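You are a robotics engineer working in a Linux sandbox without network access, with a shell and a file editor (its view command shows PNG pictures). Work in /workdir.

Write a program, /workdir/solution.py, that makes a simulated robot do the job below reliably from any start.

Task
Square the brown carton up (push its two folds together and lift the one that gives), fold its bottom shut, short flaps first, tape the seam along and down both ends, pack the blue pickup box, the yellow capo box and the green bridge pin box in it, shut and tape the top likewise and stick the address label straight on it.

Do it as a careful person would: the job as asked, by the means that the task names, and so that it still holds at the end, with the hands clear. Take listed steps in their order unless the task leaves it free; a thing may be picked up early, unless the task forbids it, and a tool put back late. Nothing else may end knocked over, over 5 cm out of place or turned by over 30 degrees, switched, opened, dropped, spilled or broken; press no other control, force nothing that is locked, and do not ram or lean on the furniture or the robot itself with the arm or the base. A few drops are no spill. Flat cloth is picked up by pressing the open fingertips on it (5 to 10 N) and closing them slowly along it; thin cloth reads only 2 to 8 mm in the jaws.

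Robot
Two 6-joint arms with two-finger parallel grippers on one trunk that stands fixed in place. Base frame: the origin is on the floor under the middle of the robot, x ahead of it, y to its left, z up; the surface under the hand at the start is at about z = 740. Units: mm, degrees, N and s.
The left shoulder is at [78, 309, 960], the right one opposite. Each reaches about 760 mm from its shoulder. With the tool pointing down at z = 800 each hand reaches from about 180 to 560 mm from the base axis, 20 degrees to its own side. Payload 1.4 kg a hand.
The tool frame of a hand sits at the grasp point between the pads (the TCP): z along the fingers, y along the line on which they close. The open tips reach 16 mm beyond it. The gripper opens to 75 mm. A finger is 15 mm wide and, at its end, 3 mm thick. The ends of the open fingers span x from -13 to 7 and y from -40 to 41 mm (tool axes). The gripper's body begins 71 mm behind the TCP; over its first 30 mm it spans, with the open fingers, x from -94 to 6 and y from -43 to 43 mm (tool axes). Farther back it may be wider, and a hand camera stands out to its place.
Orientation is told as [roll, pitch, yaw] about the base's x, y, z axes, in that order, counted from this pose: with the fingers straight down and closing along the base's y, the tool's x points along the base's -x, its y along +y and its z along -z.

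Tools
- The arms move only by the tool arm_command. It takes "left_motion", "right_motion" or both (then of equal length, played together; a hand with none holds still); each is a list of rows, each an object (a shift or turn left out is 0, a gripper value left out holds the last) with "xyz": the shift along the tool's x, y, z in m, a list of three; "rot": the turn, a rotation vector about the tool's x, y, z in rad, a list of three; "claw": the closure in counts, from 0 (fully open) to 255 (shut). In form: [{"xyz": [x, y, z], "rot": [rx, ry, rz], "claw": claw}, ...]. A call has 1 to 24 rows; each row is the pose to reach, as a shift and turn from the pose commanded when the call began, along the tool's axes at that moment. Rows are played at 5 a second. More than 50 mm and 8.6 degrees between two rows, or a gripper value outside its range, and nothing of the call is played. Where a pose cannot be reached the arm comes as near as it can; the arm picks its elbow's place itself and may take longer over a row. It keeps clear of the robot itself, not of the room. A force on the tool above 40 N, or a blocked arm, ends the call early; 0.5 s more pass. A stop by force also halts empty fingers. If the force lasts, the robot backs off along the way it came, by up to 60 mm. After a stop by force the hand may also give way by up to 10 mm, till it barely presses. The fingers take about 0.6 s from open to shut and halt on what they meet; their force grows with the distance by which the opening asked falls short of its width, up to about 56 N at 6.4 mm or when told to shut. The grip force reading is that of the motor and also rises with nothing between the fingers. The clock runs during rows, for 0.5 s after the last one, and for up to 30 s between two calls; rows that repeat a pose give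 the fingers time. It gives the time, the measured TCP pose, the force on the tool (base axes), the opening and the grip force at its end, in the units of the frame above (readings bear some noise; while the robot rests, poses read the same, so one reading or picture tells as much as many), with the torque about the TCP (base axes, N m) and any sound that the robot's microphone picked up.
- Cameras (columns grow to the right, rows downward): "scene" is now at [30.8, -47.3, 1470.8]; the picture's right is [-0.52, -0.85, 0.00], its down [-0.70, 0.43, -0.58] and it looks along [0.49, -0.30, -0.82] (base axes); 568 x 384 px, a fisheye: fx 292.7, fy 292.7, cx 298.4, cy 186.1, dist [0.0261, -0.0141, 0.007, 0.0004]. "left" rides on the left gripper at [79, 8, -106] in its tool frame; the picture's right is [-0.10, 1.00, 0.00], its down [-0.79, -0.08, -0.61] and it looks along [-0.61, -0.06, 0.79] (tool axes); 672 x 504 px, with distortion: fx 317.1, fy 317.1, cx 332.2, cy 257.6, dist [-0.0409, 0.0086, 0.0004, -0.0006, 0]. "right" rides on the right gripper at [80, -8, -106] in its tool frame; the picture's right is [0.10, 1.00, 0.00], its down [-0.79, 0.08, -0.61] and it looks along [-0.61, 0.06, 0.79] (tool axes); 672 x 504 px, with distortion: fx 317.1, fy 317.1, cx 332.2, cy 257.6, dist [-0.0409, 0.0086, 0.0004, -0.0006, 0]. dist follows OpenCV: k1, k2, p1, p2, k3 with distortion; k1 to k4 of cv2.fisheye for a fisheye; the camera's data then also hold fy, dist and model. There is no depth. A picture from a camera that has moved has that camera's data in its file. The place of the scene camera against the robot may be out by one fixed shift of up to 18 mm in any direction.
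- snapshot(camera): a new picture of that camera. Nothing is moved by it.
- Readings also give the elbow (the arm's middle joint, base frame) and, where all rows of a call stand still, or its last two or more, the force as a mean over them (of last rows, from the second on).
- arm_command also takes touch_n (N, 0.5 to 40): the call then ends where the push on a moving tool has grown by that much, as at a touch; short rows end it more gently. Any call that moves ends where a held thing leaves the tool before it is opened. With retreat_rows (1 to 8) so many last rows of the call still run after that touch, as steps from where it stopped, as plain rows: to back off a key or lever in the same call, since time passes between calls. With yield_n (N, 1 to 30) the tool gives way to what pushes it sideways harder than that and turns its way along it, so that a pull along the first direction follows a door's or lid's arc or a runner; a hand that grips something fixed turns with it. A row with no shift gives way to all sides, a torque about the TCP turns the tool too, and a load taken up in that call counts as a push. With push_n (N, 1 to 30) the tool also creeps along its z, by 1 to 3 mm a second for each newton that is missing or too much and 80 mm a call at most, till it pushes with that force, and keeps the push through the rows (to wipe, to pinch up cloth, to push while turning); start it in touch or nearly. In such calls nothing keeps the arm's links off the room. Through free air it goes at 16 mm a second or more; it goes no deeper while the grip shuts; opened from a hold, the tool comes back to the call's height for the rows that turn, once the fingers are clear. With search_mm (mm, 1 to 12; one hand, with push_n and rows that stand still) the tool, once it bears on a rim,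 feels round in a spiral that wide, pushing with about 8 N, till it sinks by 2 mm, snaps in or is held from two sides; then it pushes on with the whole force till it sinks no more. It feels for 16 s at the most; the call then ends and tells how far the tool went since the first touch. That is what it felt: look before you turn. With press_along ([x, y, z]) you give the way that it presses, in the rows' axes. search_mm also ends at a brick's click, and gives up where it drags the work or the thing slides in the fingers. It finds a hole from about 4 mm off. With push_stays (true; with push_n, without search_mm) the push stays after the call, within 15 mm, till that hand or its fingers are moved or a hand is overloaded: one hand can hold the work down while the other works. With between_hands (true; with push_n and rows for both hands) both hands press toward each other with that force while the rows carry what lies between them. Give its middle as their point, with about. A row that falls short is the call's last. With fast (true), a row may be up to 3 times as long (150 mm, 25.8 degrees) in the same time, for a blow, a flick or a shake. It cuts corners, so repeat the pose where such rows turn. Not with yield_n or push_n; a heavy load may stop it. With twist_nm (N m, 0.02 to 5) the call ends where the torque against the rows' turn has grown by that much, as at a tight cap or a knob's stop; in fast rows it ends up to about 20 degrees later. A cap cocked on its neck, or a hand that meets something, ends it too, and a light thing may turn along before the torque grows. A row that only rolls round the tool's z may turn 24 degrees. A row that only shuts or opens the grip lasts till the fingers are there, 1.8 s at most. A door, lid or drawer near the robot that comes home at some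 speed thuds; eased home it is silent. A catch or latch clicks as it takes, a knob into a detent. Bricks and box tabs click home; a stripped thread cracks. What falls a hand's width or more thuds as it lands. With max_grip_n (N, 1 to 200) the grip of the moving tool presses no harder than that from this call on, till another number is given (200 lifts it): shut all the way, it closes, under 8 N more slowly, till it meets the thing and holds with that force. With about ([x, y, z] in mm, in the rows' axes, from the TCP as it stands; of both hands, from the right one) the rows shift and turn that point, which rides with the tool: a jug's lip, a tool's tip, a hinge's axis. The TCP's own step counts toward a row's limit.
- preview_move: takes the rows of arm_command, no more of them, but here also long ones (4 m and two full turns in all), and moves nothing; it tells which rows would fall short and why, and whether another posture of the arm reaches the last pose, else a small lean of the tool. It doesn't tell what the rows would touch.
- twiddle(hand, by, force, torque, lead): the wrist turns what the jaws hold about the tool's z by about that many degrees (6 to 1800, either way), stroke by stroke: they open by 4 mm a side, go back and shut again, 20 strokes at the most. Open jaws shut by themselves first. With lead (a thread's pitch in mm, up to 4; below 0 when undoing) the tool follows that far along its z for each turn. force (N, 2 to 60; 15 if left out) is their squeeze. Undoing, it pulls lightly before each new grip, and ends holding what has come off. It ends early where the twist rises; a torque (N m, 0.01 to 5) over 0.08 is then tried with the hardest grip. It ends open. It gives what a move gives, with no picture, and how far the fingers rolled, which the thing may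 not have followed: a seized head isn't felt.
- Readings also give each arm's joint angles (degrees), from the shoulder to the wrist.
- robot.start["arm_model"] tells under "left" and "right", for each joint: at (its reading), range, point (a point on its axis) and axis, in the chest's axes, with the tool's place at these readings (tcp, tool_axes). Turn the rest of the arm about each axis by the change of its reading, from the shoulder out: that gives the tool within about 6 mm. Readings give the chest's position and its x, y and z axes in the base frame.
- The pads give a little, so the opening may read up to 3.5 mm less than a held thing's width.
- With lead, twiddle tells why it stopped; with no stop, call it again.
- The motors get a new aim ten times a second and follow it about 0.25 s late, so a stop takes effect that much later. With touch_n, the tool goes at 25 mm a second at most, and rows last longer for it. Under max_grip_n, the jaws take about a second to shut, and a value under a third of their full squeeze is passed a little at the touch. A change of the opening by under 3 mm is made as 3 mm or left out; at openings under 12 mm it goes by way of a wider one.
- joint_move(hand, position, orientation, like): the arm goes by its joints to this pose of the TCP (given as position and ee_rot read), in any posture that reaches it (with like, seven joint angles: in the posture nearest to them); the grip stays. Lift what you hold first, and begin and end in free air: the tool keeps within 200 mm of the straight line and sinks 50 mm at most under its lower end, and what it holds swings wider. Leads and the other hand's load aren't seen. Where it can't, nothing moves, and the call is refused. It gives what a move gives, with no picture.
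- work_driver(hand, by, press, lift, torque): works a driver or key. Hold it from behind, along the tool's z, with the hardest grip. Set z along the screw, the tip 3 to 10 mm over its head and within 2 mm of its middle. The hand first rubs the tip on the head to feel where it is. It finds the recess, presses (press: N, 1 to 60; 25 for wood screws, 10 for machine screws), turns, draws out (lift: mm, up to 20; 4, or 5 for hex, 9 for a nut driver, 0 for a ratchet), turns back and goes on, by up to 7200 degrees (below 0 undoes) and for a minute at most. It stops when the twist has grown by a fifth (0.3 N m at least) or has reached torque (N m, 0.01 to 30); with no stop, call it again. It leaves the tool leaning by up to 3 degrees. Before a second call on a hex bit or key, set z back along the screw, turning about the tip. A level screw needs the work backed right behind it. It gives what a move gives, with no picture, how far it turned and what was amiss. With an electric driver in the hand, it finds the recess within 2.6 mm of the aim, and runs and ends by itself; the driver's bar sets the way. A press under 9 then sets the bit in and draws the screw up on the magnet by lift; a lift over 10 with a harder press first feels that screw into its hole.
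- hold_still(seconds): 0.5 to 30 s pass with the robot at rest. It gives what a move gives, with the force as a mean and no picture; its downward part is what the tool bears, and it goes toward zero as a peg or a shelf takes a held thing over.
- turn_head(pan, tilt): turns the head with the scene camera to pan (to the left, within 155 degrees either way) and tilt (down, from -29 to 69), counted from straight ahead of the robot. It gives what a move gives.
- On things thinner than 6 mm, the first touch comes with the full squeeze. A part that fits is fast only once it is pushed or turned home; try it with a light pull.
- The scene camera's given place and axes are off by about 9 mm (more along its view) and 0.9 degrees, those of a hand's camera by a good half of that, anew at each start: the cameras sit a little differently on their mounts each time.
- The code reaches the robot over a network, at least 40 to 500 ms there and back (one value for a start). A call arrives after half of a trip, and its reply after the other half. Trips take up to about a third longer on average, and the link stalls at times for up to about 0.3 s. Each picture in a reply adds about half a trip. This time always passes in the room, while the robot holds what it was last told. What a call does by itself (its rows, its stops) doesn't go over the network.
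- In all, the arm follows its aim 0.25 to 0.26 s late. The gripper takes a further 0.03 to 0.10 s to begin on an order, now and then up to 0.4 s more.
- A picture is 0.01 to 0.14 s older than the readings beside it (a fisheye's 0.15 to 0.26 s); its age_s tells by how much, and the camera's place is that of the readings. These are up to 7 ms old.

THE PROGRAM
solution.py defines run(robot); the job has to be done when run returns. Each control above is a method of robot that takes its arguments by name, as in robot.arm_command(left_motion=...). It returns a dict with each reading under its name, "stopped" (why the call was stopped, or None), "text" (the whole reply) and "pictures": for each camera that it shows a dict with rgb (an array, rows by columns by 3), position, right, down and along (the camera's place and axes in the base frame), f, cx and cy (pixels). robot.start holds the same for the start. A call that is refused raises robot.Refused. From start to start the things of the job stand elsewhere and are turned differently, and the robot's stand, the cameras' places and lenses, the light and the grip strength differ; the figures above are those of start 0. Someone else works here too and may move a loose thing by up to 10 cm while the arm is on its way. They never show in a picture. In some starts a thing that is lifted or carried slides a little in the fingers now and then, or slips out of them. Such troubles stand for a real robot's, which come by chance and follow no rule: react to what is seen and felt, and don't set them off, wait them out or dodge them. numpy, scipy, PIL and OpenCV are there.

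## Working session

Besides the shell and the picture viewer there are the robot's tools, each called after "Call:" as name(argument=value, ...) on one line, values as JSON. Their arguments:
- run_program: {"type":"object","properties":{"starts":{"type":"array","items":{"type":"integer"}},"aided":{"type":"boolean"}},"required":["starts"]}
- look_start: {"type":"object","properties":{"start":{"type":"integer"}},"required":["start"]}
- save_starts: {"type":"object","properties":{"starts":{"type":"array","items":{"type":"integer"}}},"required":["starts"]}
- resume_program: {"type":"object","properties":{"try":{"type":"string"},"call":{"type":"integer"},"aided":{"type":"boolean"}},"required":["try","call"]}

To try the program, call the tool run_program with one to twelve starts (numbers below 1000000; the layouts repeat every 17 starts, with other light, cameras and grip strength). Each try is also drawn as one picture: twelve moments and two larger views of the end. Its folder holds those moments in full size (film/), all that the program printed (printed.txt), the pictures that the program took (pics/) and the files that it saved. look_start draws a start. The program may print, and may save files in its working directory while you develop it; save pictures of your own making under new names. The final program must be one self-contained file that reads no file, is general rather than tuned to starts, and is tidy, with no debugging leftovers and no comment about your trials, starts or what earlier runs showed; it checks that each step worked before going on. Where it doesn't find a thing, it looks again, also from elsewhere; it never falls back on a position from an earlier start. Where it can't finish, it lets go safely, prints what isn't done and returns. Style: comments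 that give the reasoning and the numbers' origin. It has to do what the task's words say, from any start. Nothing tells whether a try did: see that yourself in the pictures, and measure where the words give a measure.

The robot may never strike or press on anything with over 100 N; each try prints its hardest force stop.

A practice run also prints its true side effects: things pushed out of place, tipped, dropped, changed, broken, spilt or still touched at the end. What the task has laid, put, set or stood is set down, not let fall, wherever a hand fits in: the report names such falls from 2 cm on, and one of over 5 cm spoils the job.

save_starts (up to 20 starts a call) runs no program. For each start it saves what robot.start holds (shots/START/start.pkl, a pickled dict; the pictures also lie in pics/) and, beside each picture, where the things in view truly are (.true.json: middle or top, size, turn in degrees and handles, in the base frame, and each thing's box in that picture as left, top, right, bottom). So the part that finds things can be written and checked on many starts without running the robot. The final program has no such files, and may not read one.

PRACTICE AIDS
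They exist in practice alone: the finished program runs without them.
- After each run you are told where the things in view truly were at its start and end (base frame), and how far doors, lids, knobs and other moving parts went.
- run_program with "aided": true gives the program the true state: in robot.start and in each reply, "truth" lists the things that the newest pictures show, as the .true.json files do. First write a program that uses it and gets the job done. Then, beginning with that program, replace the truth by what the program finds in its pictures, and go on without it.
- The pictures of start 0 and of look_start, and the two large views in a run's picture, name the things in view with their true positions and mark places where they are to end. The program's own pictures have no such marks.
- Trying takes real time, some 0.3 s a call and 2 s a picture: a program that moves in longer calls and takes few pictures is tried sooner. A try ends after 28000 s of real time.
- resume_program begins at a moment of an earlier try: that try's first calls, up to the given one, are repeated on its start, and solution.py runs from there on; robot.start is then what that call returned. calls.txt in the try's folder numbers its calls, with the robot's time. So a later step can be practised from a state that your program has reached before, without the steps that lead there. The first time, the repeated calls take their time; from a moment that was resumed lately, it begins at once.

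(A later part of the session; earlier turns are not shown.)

```bash
cd /workdir; cat src/h_pack.py
```

```text
# ------------------------------------------------------ packing and labelling

# How far behind the seam each box is set down. The hand gets into the carton only near its middle, and
# the short flaps need 6 cm at each end to be bent over. So the blue box is then shoved to the near
# wall, and the green one goes on the yellow one.
LANES = {"blue pickup box": 4, "yellow capo box": 16, "green bridge pin box": 16}


def taking(box, pitch, roll, flip, along=0):
    """The pose at which a hand holds a box across its width, by its upper 13 mm, so far toward the camera's side."""
    return tip_at(box.at(-along * cosd(flip), z=box.half[2] - 13), box.R @ rot_z(flip) @ rpy(roll, pitch, 0))


def span(box, pitch, roll, flip, along=0):
    """The opening at which the jaws meet a box. Turned against it, they do so with their heels, which slope at 43 degrees."""
    heel = min(7.5 + 13 * np.tan(np.radians(np.clip(43 + pitch, 0, 80))), box.half[0])
    return 2 * (box.half[1] + heel * abs(sind(flip))) / abs(cosd(flip))


def over(pose):
    """The place from which a hand comes down to a box: above it, and a little back along its fingers."""
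    return pose.shifted(55 * unit(Z - pose.R[:, 2]))


def box_balls(box, tool):
    """Balls round a box, in the frame of the tool that holds it."""
    inner = np.array(list(itertools.product((-1, 0, 1), (-1, 1), (-1, 1)))) * (box.half - 8)
    return np.column_stack([(box.p + inner @ box.R.T - tool.p) @ tool.R, np.full(len(inner), 10)])


def shows_inside(views, carton, name):
    """Whether a box's colour shows on a patch of the carton's floor as large as half of its smallest side."""
    cells = np.stack(np.mgrid[-105:106:5, -25:-24, -70:71:5], -1).reshape(-1, 3) @ carton.R.T + carton.middle
    area = max(25 * (view.sees(cells, carton.blocks()) * view.paint(name.split()[0], view.pixels(cells))).sum() for view in views)
    DEV.note('inside', name, round(area))  #dev
    return area > np.prod(BOXES[name][1:]) / 2


class Packer(Taper):
    """The steps with the boxes and the label."""

    def taking_ease(self, arm, box, how, around):
        take = taking(box, *how)
        return ease(self.shape(arm, min(span(box, *how) + 14, OPEN)), [(take, around), (over(take), around)], -1)

    def recheck_box(self, name, views):
        box = find_box(views, name, self.carton.blocks() + self.things([name]), self.boxes[name])
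        if not box or np.linalg.norm(box.p - self.boxes[name].p) > 20 or abs(box.half - self.boxes[name].half).any():
            raise Trouble(f"the {name} is not where it was")
        self.boxes[name] = box
        DEV.watched(self, name)  #dev

    def grab(self, arm, name, box, how):
        """Comes down to a box and grips it. Returns the hand's pose."""
        take = taking(box, *how)
        self.body.move({arm: take}, speed=60)
        self.seize(arm, name, 2 * box.half[1] - 6, span(box, *how) + 4, max_grip_n=30)
        self.boxes.pop(name, None)
        self.packed.pop(name, None)
        arm.load, self.carried = box_balls(box, take), (name, box, take)
        return take

    def pick(self, arm, name, how):
        width = span(self.boxes[name], *how) + 14
        self.approach(lambda: {arm: over(taking(self.boxes[name], *how))}, {arm: width}, functools.partial(self.recheck_box, name))
        self.body.move({arm: over(self.grab(arm, name, self.boxes[name], how))}, speed=80)

    def put(self, arm, pose, up):
        """Sets down the box in a hand that is at pose + up, and goes back there."""
        body, (name, box, take) = self.body, self.carried
        body.move({arm: pose.shifted(up * 14 / up[2])}, speed=70)
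        DEV.note('above', arm.pose.p - arm.goal.p)  #dev
        if arm.pose.apart(arm.goal)[0] > 14:
            body.move({arm: pose.shifted(up)}, speed=70)
            raise Trouble(f"something is in the way of the {name}")
        body.settle(arm, within=2)
        body.move({arm: pose.shifted(-2 * Z)}, speed=25)
        DEV.note('down', arm.pose.p - arm.goal.p)  #dev
        turned, arm.load = pose.R @ take.R.T, None
        self.boxes[name] = Block(pose.p + turned @ (box.p - take.p), rot_z(yaw_of(turned @ box.R)), 2 * box.half)
        body.grip({arm: max(2 * box.half[1], arm.width + 3) + 7}, max_grip_n=200)
        body.move({arm: pose.shifted(up)}, speed=80)

    def draw_box_nearer(self, name):
        shift = self.draw_nearer(name, lambda: self.boxes[name], functools.partial(self.recheck_box, name))
        self.boxes[name].p += shift

    def relay(self, name, zone=()):
        """Moves a box to where the right hand can take it from straight above; or else just out of a zone."""
        box, around = self.boxes[name], self.around(without=[name])
        others = Obstacles([*self.things([name]), *self.carton.blocks(), *zone])

        def spots():
            grid = itertools.product(range(int(max(self.front + 55, 240)), 520, 20), range(-130, int(self.border) - 55, 20), range(0, 180, 30))
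            for x, y, yaw in sorted(grid, key=lambda place: np.hypot(place[0] - 330, place[1])):
                spot = Block([x, y, TABLE + box.half[2]], rot_z(yaw), 2 * box.half)
                if others.gaps(spot.skin())[1:].min() > 18:
                    handy = max(self.taking_ease(self.right, spot, (8, 0, flip, 12), around) for flip in (0, 180))
                    if handy > 0.6 or zone:
                        yield np.hypot(x - 330, y) / 300 + (1 - handy) / 4, spot

        grasps, options = [], []
        # A hand that is rolled by more than 16 degrees misses the upper edge of the flattest box.
        for arm, pitch, roll, flip, twist in itertools.product(self.body.arms, range(-60, 61, 10), (0, 8, -8, 16, -16), (0, 180), (0, 14, -14, 26, -26)):
            how = (pitch, roll, flip + twist)
            found = self.taking_ease(arm, box, how, around) if span(box, *how) < OPEN - 8 else -1
            if found > -0.5:
                failed = self.failed_grasps.count((name, arm.name, pitch // 20, flip))
                grasps.append((1 - found + abs(pitch) / 100 + abs(roll) / 25 + abs(twist) / 35 + 0.4 * failed, arm, how))
        DEV.note('grasps', [(round(g[0], 2), g[1].name, g[2]) for g in sorted(grasps, key=lambda g: g[0])[:2]])  #dev
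        if min((grasp[0] for grasp in grasps), default=np.inf) > 1.3:      # none is both square to the box and well in reach
            with contextlib.suppress(Unreachable):
                return self.draw_box_nearer(name)
        places = list(itertools.islice(spots(), 40))
        for cost, arm, how in sorted(grasps, key=lambda grasp: grasp[0])[:30]:
            shape = self.shape(arm, span(box, *how) + 7)
            for (far, spot), turned in itertools.product(places, (0, 180)):
                put = taking(spot, how[0], 0, how[2] + turned)
                options.append((cost + far, shape, [(put.shifted(up * Z), around) for up in (0, 55)], (arm, how, put)))
        arm, how, put = best_of(options, "move the " + name)
        DEV.note('dry', arm.name, how, put.p)  #dev
        self.failed_grasps.append((name, arm.name, how[0] // 20, 180 * (how[2] > 90)))      # until it has come off
        self.pick(arm, name, how)
        self.failed_grasps = []
        self.travel({arm: put.shifted(55 * Z)})
        self.put(arm, put, 55 * Z)

    def contents(self, without=None):
        """The boxes in the carton."""
        carton = self.carton
        return {name: Block(carton.middle + carton.R @ box.p, carton.R @ box.R, 2 * box.half)
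                for name, box in self.packed.items() if name != without}

    def behind_seam(self, box):
        """How far the middle of a box, and its farthest corner, lie behind the seam."""
        depths = (box.skin() - self.carton.middle) @ np.cross(self.carton.way, Z)
        return depths.mean(), depths.max()

    def over_carton(self):
        """The right hand's pose for looking into the carton, with the camera toward its right end."""
        return tip_at(self.carton.middle + 150 * Z, leaning(np.cross(self.carton.way, Z), 3, -self.carton.way))

    def look_inside(self, name, near):
        """Finds a box in the carton, and counts it as packed if it is there."""
        self.travel({self.right: self.over_carton()}, {self.right: 0}, exact=False)
        views = self.glance(self.right)
        self.recheck_carton(views, False)
        carton = self.carton
        box = find_box(views, name, [*carton.blocks(), *self.contents(name).values()], near, near.p[2] - near.half[2],
                       (carton.middle[:2] - LONG / 2, carton.middle[:2] + LONG / 2))
        self.packed.pop(name, None)
        if not box or not carton.holds(box.p):
            box = near if shows_inside(views, carton, name) else None
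        if box:
            self.packed[name] = Block((box.p - carton.middle) @ carton.R, carton.R.T @ box.R, 2 * box.half)
            self.boxes.pop(name, None)
        DEV.watched(self, name)  #dev

    def berth(self, name, box, how, lean, sense, aside):
        """The hand's pose with a box in its place, on whatever lies there; and the way up from there.

        The hand is nearly as long and as wide as the carton. Leaning a little toward the robot, it keeps
        its wrist off the far flap.
        """
        way, lane, floor = self.carton.way, LANES[name] + aside, self.carton.middle[2] - FACE + 2 * CARD
        far, tilt = np.cross(way, Z), turn(-lean * way)
        for other in self.contents(name).values():
            middle, back = self.behind_seam(other)
            if abs(middle - lane) < back - middle + box.half[1] - 6:
                floor = max(floor, other.p[2] + abs(other.R[2]) @ other.half)
        edge = self.carton.middle * [1, 1, 0] + (lane - box.half[1]) * far + floor * Z
        tilted = Block(edge + tilt @ (box.half[1] * far + box.half[2] * Z), tilt @ axes(Z, sense * way), 2 * box.half)
        return taking(tilted, *how), (TABLE + TALL + FLAP + 25 - floor) * Z + (1.4 * lean - lane) * far

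    def pack(self, name, choosy):
        """Sets a box down in the carton, lengthwise and midway between its ends; or first fetches it."""
        arm, box = self.right, self.boxes.get(name)
        if not box or self.carton.holds(box.p):
            return self.recover(name, box)
        shape, around, options = self.shape(arm, 2 * box.half[1] + 7), self.around(without=[name]), []
        inside = Obstacles([*self.carton.blocks(), *self.contents().values()])
        for pitch, flip, along in itertools.product((8, 0), (0, 180), (0, 3, -3)):
            how = (pitch, 0, flip, 2 * pitch - 4 + along)
            found = self.taking_ease(arm, box, how, around)
            for lean, sense, aside in itertools.product((3, 7, 11), (1, -1), (0, 4)) if found > (0.2 if choosy else -0.5) else ():
                put, up = self.berth(name, box, how, lean, sense, aside)
                options.append((lean / 100 + abs(along) / 50 + aside / 50 + (1 - found) / 2, shape,
                                [(put.shifted(t * up), inside) for t in (0, 1, 0.3, 0.6)], (how, lean, sense, aside)))
        if not options:
            return self.relay(name)
        way = best_of(options, "pack the " + name, -0.25 if choosy else -1.2)
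        self.pick(arm, name, way[0])
        self.approach(lambda: {arm: Pose.shifted(*self.berth(name, box, *way))}, None)
        self.put(arm, *self.berth(name, box, *way))
        self.look_inside(name, self.boxes[name])

    def recover(self, name, seen):
        """For a box that has slipped from the hand: if it is in the carton, and the hand gets at it there, sets it down anew."""
        arm, way = self.right, self.carton.way
        self.look_inside(name, seen or Block(self.carton.middle - 28 * Z, axes(Z, way), BOXES[name]))
        if name not in self.packed:
            raise Trouble(f"the {name} is not to be seen")
        box, options = self.contents()[name], []
        shape, inside = self.shape(arm, 2 * box.half[1] + 10), Obstacles([*self.carton.blocks(), *self.contents(name).values()])
        for pitch, roll, flip, along, lean in itertools.product((8, 0, 16), range(-16, 17, 4), (0, 180), range(-24, 25, 8), (3, 7)):
            place = ((pitch, 0, flip, along), lean, np.sign(box.R[:, 0] @ way), 0)
            take, (put, up) = taking(box, pitch, roll, flip, along), self.berth(name, box, *place)
            stations = [take, put, *(Pose(take.p + t * (put.p + up - take.p), take.R) for t in (0.3, 0.6, 1))]
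            options.append((abs(roll) / 40 + abs(along) / 100 + lean / 100, shape, [(pose, inside) for pose in stations], (roll, stations[-1], place)))
        found, best = easiest(options)
        DEV.chose('recover', found, 0)  #dev
        if found > -1.2:
            roll, above, place = best
            how = (place[0][0], roll, *place[0][2:])
            self.travel({arm: above}, {arm: 2 * box.half[1] + 10})
            self.body.move({arm: taking(box, *how).toward(above, 0.15)}, speed=60)
            self.body.settle(arm, within=2)
            self.body.move({arm: self.grab(arm, name, box, how).shifted(14 * Z)}, speed=40)
            self.put(arm, *self.berth(name, box, *place))
            self.look_inside(name, self.boxes[name])

    def shove(self, name):
        """Pushes a box in the carton against its near wall, and 4 mm on, for the arm's give."""
        body, arm, way = self.body, self.right, self.carton.way
        self.look_inside(name, self.contents()[name])
        if name not in self.packed:
            return
        box, far = self.contents()[name], np.cross(way, Z)
        middle, back = self.behind_seam(box)
        behind, end = min(back + 17, 52), 2 * box.half[1] - WIDE / 2 + 4

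        def tips(w, up):
            lean = np.interp(w, (-10, 47), (3, 15))     # so the hand's body keeps to the middle
            return tip_at(self.carton.middle + w * far + 4 * way + (box.p[2] + box.half[2] + up - self.carton.middle[2]) * Z, leaning(far, lean, -way))

        body.move({arm: [Pose(tips(0.45 * behind, 110).p, tips(0.45 * behind, 0).R), tips(behind, 15), tips(behind, -12)]}, speed=60)
        body.move({arm: [tips((behind + end) / 2, -12).pushing(-0.4 * far), tips(end, -12).pushing(-0.7 * far)]}, speed=40)
        body.settle(arm, within=3)
        body.move({arm: [tips(end + 8, 10), tips(0, 160)]}, speed=80)
        self.look_inside(name, Block(box.p + (box.half[1] - WIDE / 2 + 2 - middle) * far, box.R, 2 * box.half))

    # ---------------------------------------------------------------- the label

    def dab(self, s, up, force, lean, heading, spin):
        """The right hand's pose with its shut fingertips on the seam."""
        way = self.carton.way
        spot = self.carton.middle + s * way + (FACE + up) * Z
        return touching(spot, -Z, leaning(rot_z(heading) @ way, lean, -way) @ rot_z(spin)).pushing(-force * Z, spot)

    def dabbing(self, places, other=None):
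        shape, around = self.shape(self.right, 0), self.around(other=other)
        return best_of([(abs(how[0] - 25) / 100 + abs(how[1]) / 200, shape, [(self.dab(*place, *how), around) for place in places], how)
                        for how in itertools.product((15, 25, 35, 45), range(-90, 31, 30), range(-180, 180, 45))], "press the label on")

    def press(self, places, how):
        """Presses on the seam at each place in turn, and stays on the last; wiping would drag the carton along."""
        body, arm = self.body, self.right
        for k, s in enumerate(places):
            body.move({arm: [self.dab(s, 14, 0, *how) for s in places[max(k - 1, 0):k + 1]]}, speed=60)
            body.move({arm: [self.dab(s, 0, force, *how) for force in (0, 6)]}, speed=20)

    def stick_label(self):
        """Pulls the label off its feeder by the free end, and lays it along the seam, where the right hand presses it on."""
        body, left, right = self.body, self.left, self.right
        if not self.label:
            raise Trouble("the label is not to be seen")

        def pinch(spot, along, heading, dip, flip):
            """The left hand's pose on a label that runs along this way from the spot."""
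            across = unit(np.cross(along, Z))
            R = np.column_stack([across, along, np.cross(across, along)]) @ rot_z(heading)
            return tip_at(spot, axes(cosd(dip) * R[:, 1] - sind(dip) * R[:, 2], flip * R[:, 0]))

        def grasp(depth, up, *how):
            return pinch(self.label.at(y=depth - self.label.half[1], z=up), self.label.R[:, 1], *how)

        def lay(s, up, tilt, heading, dip, flip):
            """Off its feeder, the label lies in the plane of the jaws, however they dipped to take it."""
            way = self.carton.way
            return pinch(self.carton.middle + s * way + (FACE + up) * Z, -cosd(tilt) * way - sind(tilt) * Z, heading, 0, flip)

        def recheck(views):
            label = find_label(views, self.carton.blocks(), self.label)
            if not label or np.linalg.norm(label.p - self.label.p) > 20:
                raise Trouble("the label is not where it was")
            self.label = label
            DEV.watched(self, 'label')  #dev

        shape, around, options = self.shape(left, 26), self.around(without=["label"]), []
        for hold in itertools.product((0, 12, -12, 24, -24, 36, -36), (12, 20, 28), (1, -1)):
            options.append((abs(hold[0]) / 60 + hold[1] / 50, shape, [(grasp(*step, *hold), around) for step in ((14, 0), (-30, 0), (-75, 30))] +
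                            [(lay(43, up, tilt, *hold), Obstacles([])) for up, tilt in ((10, 27), (110, 12))], hold))
        hold = best_of(options, "take the label")
        how = self.dabbing(((-120, 70, 0), (-40, 0, 6), (0, 0, 6)), (self.shape(left, 26), lay(43, 12, 27, *hold), lay(43, 110, 12, *hold)))
        self.travel({right: self.dab(-120, 70, 0, *how)}, {right: 0})
        self.approach(lambda: {left: grasp(-30, 0, *hold)}, {left: 26}, recheck)
        body.move({left: grasp(14, 0, *hold)}, speed=40)
        body.settle(left)
        body.grip({left: 0})
        body.move({left: [grasp(depth, up, *hold) for depth, up in ((0, 4), (-30, 12), (-75, 30))]}, speed=30)
        # The label droops by 16 degrees from the jaws. They dip further as they sink, so that its free end touches first.
        left.load = np.array([[0, 0, TIP + 50, 30], [0, 0, TIP + 90, 45.0]])
        self.approach(lambda: {left: lay(43, 110, 12, *hold)}, None, lambda views: self.recheck_carton(views, False))
        left.load = None
        DEV.in_hand(self, 'label')  #dev
        for up, tilt in ((70, 15), (45, 20), (25, 24)):
            body.move({left: lay(43, up, tilt, *hold)}, speed=25)
            body.settle(left)
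        body.move({left: lay(43, 13, 27, *hold)}, speed=15)
        body.move({right: self.dab(-40, 40, 0, *how)}, speed=60)
        self.press((-40, -12), how)
        body.grip({left: 12})
        body.move({left: [lay(80, 16, 27, *hold), lay(130, 60, 27, *hold)]}, speed=25)
        body.move({right: [self.dab(-12, up, 0, *how) for up in (0, 60)]}, speed=60)

    def smooth_label(self):
        """Presses the label down along all of its length."""
        middle = (self.stuck.p - self.carton.middle) @ self.carton.way
        how = self.dabbing([(middle + s, up, force) for s in (-50, 50) for up, force in ((0, 6), (50, 0))])
        self.travel({self.right: self.dab(middle - 50, 50, 0, *how)}, {self.right: 0})
        self.press(middle + np.linspace(-50, 50, 6), how)
        self.body.move({self.right: [self.dab(middle + 50, up, 0, *how) for up in (0, 50)]}, speed=60)
        self.smoothed = True
```

```bash
cd /workdir; cat src/i_run.py
```

```text
# --------------------------------------------------------------------- the job

MOST_TRIES = 7      # of one step


class Job(Packer):
    """Chooses each step by what it sees, so that one that failed comes up again."""

    def __init__(self, robot):
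        super().__init__(robot)
        # By the steps' names: how often each was tried and broken off, and at which places of the carton it is hopeless.
        self.tries, self.failures, self.hopeless = collections.Counter(), collections.Counter(), collections.defaultdict(list)

    def by_try(self, name, *values):
        """The value for this try of a step; the last one holds for all later tries."""
        return values[min(self.tries[name], len(values) - 1)]

    def parking(self, which):
        name, goal = f"move the gun for the {which}", self.gun_spot()
        due = gun_apart(self.gun, goal) > self.by_try(name, 20, 35, 50, 70, 100, np.inf) or self.gun_room(self.gun) < 2 or propped(self.gun)
        yield name, due, lambda: self.shift_gun(goal)

    def clearing(self):
        """The steps that take boxes out of the way: the left hand needs 6 cm beside the carton."""
        there = self.spot(self.carton.folded(90).placed(0, 0, 0, BOTTOM_UP), *FOR_SHORT_FLAPS, without=BOXES)
        zone = [Block(there.middle * [1, 1, 0] + TABLE * Z, rot_z(yaw_of(there.R)), [LONG + 120, WIDE + 30, 200])]
        for name, box in self.boxes.items():
            yield f"move the {name}", self.tries[f"move the {name}"] < 2 and room_between([box], zone) < 0, lambda: self.relay(name, zone)

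    def in_place(self, name, due, step, where, fussy=False, awkward=lambda goal: False):
        """A step. If it is fussy, or hopeless as things stand, the carton is first moved to where that step goes best."""
        placing, self.dead_ends = "place the carton to " + name, self.hopeless[name] if due else []
        if due and self.tries[placing] < 2 * fussy + len(self.dead_ends):
            goal = where(self.carton)
            yield placing, off_place(self.carton, goal) > (15 if self.dead_ends else 35) or awkward(goal), lambda: self.place(goal)
        yield name, due, step

    def closing(self, end):
        """The steps that shut and tape an end: the name of each, whether it is due, and how to do it."""
        carton, which = self.carton, "top" if end > 0 else "bottom"
        angles = {side: carton.flaps[side, end] for side in carton.SIDES}

        def hard_to_tape(goal):
            here, there = (self.taping(place, self.things(["gun"]))[0] for place in (carton, goal))
            return here < min(0.2, there - 0.2)

        yield from self.parking(which)
        if max(angles["front"], angles["back"]) < 30:
            for arm in (self.right, self.left):
                yield from self.in_place(f"fold the {arm.name} {which} flap", angles[arm.name] < 66, lambda: self.fold_short(arm), self.mid_table)
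            for side in ("left", "right"):      # below 80 degrees, a short flap jams the long ones
                name = f"crease the {side} {which} flap"
                yield from self.in_place(name, angles[side] < self.by_try(name, 180, 82, 76), lambda: self.crease(side), self.spot_for_long_flaps)
        for side in (carton.far_side, carton.near_side):
            name = f"fold the {side} {which} flap"
            yield from self.in_place(name, angles[side] < self.by_try(name, 41, 35, 30), lambda: self.fold_long(side), self.spot_for_long_flaps, True)
        yield from self.in_place(f"tape the {which}", True, self.tape, self.spot_for_tape, True, hard_to_tape)

    def steps(self):
        """All steps that are left, in their order."""
        carton, self.dead_ends = self.carton, []

        def turning(roll):
            name = f"turn the carton from {carton.roll} to {roll} degrees"
            if carton.roll == (roll + 90) % 360 and not (self.taped and (self.tries[name] > 3 or self.hopeless[name])):
                step = functools.partial(self.stand_up, roll, self.by_try(name, True, True, False))
            else:
                step = functools.partial(self.tip_over, roll, self.by_try(name, 0.25, -0.5))
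            return self.in_place(name, carton.roll != roll, step, self.mid_table)

        name = "move the carton away from the table's edge"
        brink = carton.square > 45 and carton.middle[0] < self.front + 45
        yield name, brink and self.tries[name] < 4, lambda: self.place(self.mid_table(carton))
        for name, box in self.boxes.items():
            step = f"lay the {name} flat"
            yield step, askew(box) and not carton.holds(box.p) and self.tries[step] < 3, lambda: self.relay(name)
        if not self.taped:
            if carton.roll == LYING:
                yield from self.parking("bottom")
                yield from self.clearing()
                name = "square the carton up"
                yield name, carton.square < self.by_try(name, 74, 74, 55), lambda: self.square_up(self.by_try(name, 0, 0, 1.3, -1.3, 0, 2.5, -2.5))
            yield from turning(BOTTOM_UP)
            yield from self.closing(-1)
        if 1 not in self.taped:
            yield from turning(UPRIGHT)
            for name in BOXES:
                step = "pack the " + name
                yield from self.in_place(step, name not in self.packed, lambda: self.pack(name, self.tries[step] < 4), self.mid_table)
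                if len(self.packed) == 1 and self.tries["make room"] < 3:
                    yield from self.in_place("make room", self.behind_seam(self.contents()[name])[1] > -19, lambda: self.shove(name), self.mid_table)
            yield from self.closing(1)
        yield from self.in_place("stick the label on", not self.stuck, self.stick_label, self.spot_for_tape)
        yield from self.in_place("smooth the label", not self.smoothed, self.smooth_label, self.spot_for_tape)
        if gun_apart(self.gun, self.gun_home) > 25:
            name = "make room for the gun"
            crowded = room_between(carton.blocks(), gun_blocks(self.gun_home)) < 35
            yield name, self.tries[name] < 2 and crowded, lambda: self.place(self.spot(carton, *FOR_SHORT_FLAPS))
            yield "put the gun back", True, lambda: self.shift_gun(self.gun_home)

    def back_off(self, arm):
        """Moves a hand that is close to something by 5 cm, to where it has most room."""
        other = self.other(arm)
        shape, around = self.shape(arm), self.around(other=(self.shape(other), other.goal))
        ways = [arm.goal.shifted(50 * unit(up * Z - back * arm.goal.R[:, 2] + out * X))
                for up, back, out in ((0.3, 1, 0), (1, 1, 0), (1, 0, 0), (1, 0, 0.6))]
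        ways = [way for way in ways if arm.room(way) > 0]
        if ways and around.spare(shape, arm.goal) < 15:
            self.body.move({arm: max(ways, key=lambda way: around.spare(shape, way))}, speed=50)

    def let_go(self):
        """After a step was broken off: slackens the arms, backs them off, and sets down what they carry."""
        body = self.body

        def slacken(arm):
            body.move({arm: arm.pose})
            if arm.load is not None:
                body.grip({arm: 0})
                if arm.width < 12:      # what it held has slipped out
                    arm.load, arm.weight, self.held = None, 0.0, None if arm is self.right else self.held

        def release(arm):
            if arm.load is None:
                body.grip({arm: max(arm.width + 12, 20)}, max_grip_n=200)

        def withdraw(arm):
            if arm.load is None:
                self.travel({arm: lookout(arm)}, exact=False)

        for step, arm in itertools.product((slacken, release, self.back_off, withdraw), self.out_first()):
            with contextlib.suppress(Trouble, body.robot.Refused):      # the next move may still come off
                step(arm)
        for arm in body.arms:
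            if self.held and arm is self.right:
                self.put_gun_down()
            elif arm.load is not None:
                take = self.carried[2]
                self.travel({arm: over(take)})
                self.put(arm, take, over(take).p - take.p)

    def work(self):
        """Does the job. Returns the step that it gave up on, if any."""
        name, shaken = None, 0
        while True:
            try:
                if shaken:
                    self.let_go()
                self.watch(thoroughly=shaken)
                name, step = next(((name, step) for name, due, step in self.steps() if due), (None, None))
                if not name or self.tries[name] >= MOST_TRIES:
                    return name
                self.tries[name] += 1
                DEV.step(self, name)  #dev
                shaken = 0
                step()
                if self.expected:
                    self.carton, self.expected = self.expected, self.carton
            except (Trouble, self.body.robot.Refused) as trouble:
                print(f"{trouble}; letting go and looking again")
                DEV.note(DEV.n, 'TROUBLE', trouble)  #dev
                self.failures[name] += not shaken
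                if isinstance(trouble, Unreachable) or not shaken and self.failures[name] % 3 == 0:
                    self.hopeless[name].append(self.carton)
                shaken += 1
                if shaken > 4:
                    return "get its hands free"

    def undone(self):
        return [stage for stage, done in (("square the carton up, fold its bottom shut and tape it", -1 in self.taped),
                                          *(("pack the " + name, name in self.packed) for name in BOXES),
                                          ("shut and tape the top", 1 in self.taped), ("stick the label on", self.smoothed)) if not done]


def run(robot):
    job = Job(robot)
    try:
        job.survey()
        failed = job.work()
    except (Trouble, robot.Refused) as trouble:
        failed = f"look the station over ({trouble})"
    if failed:
        print(f"The robot could not {failed}. Not done: {'; '.join(job.undone() or [failed])}.")
    else:
        print("The carton is packed, taped and labelled.")
```

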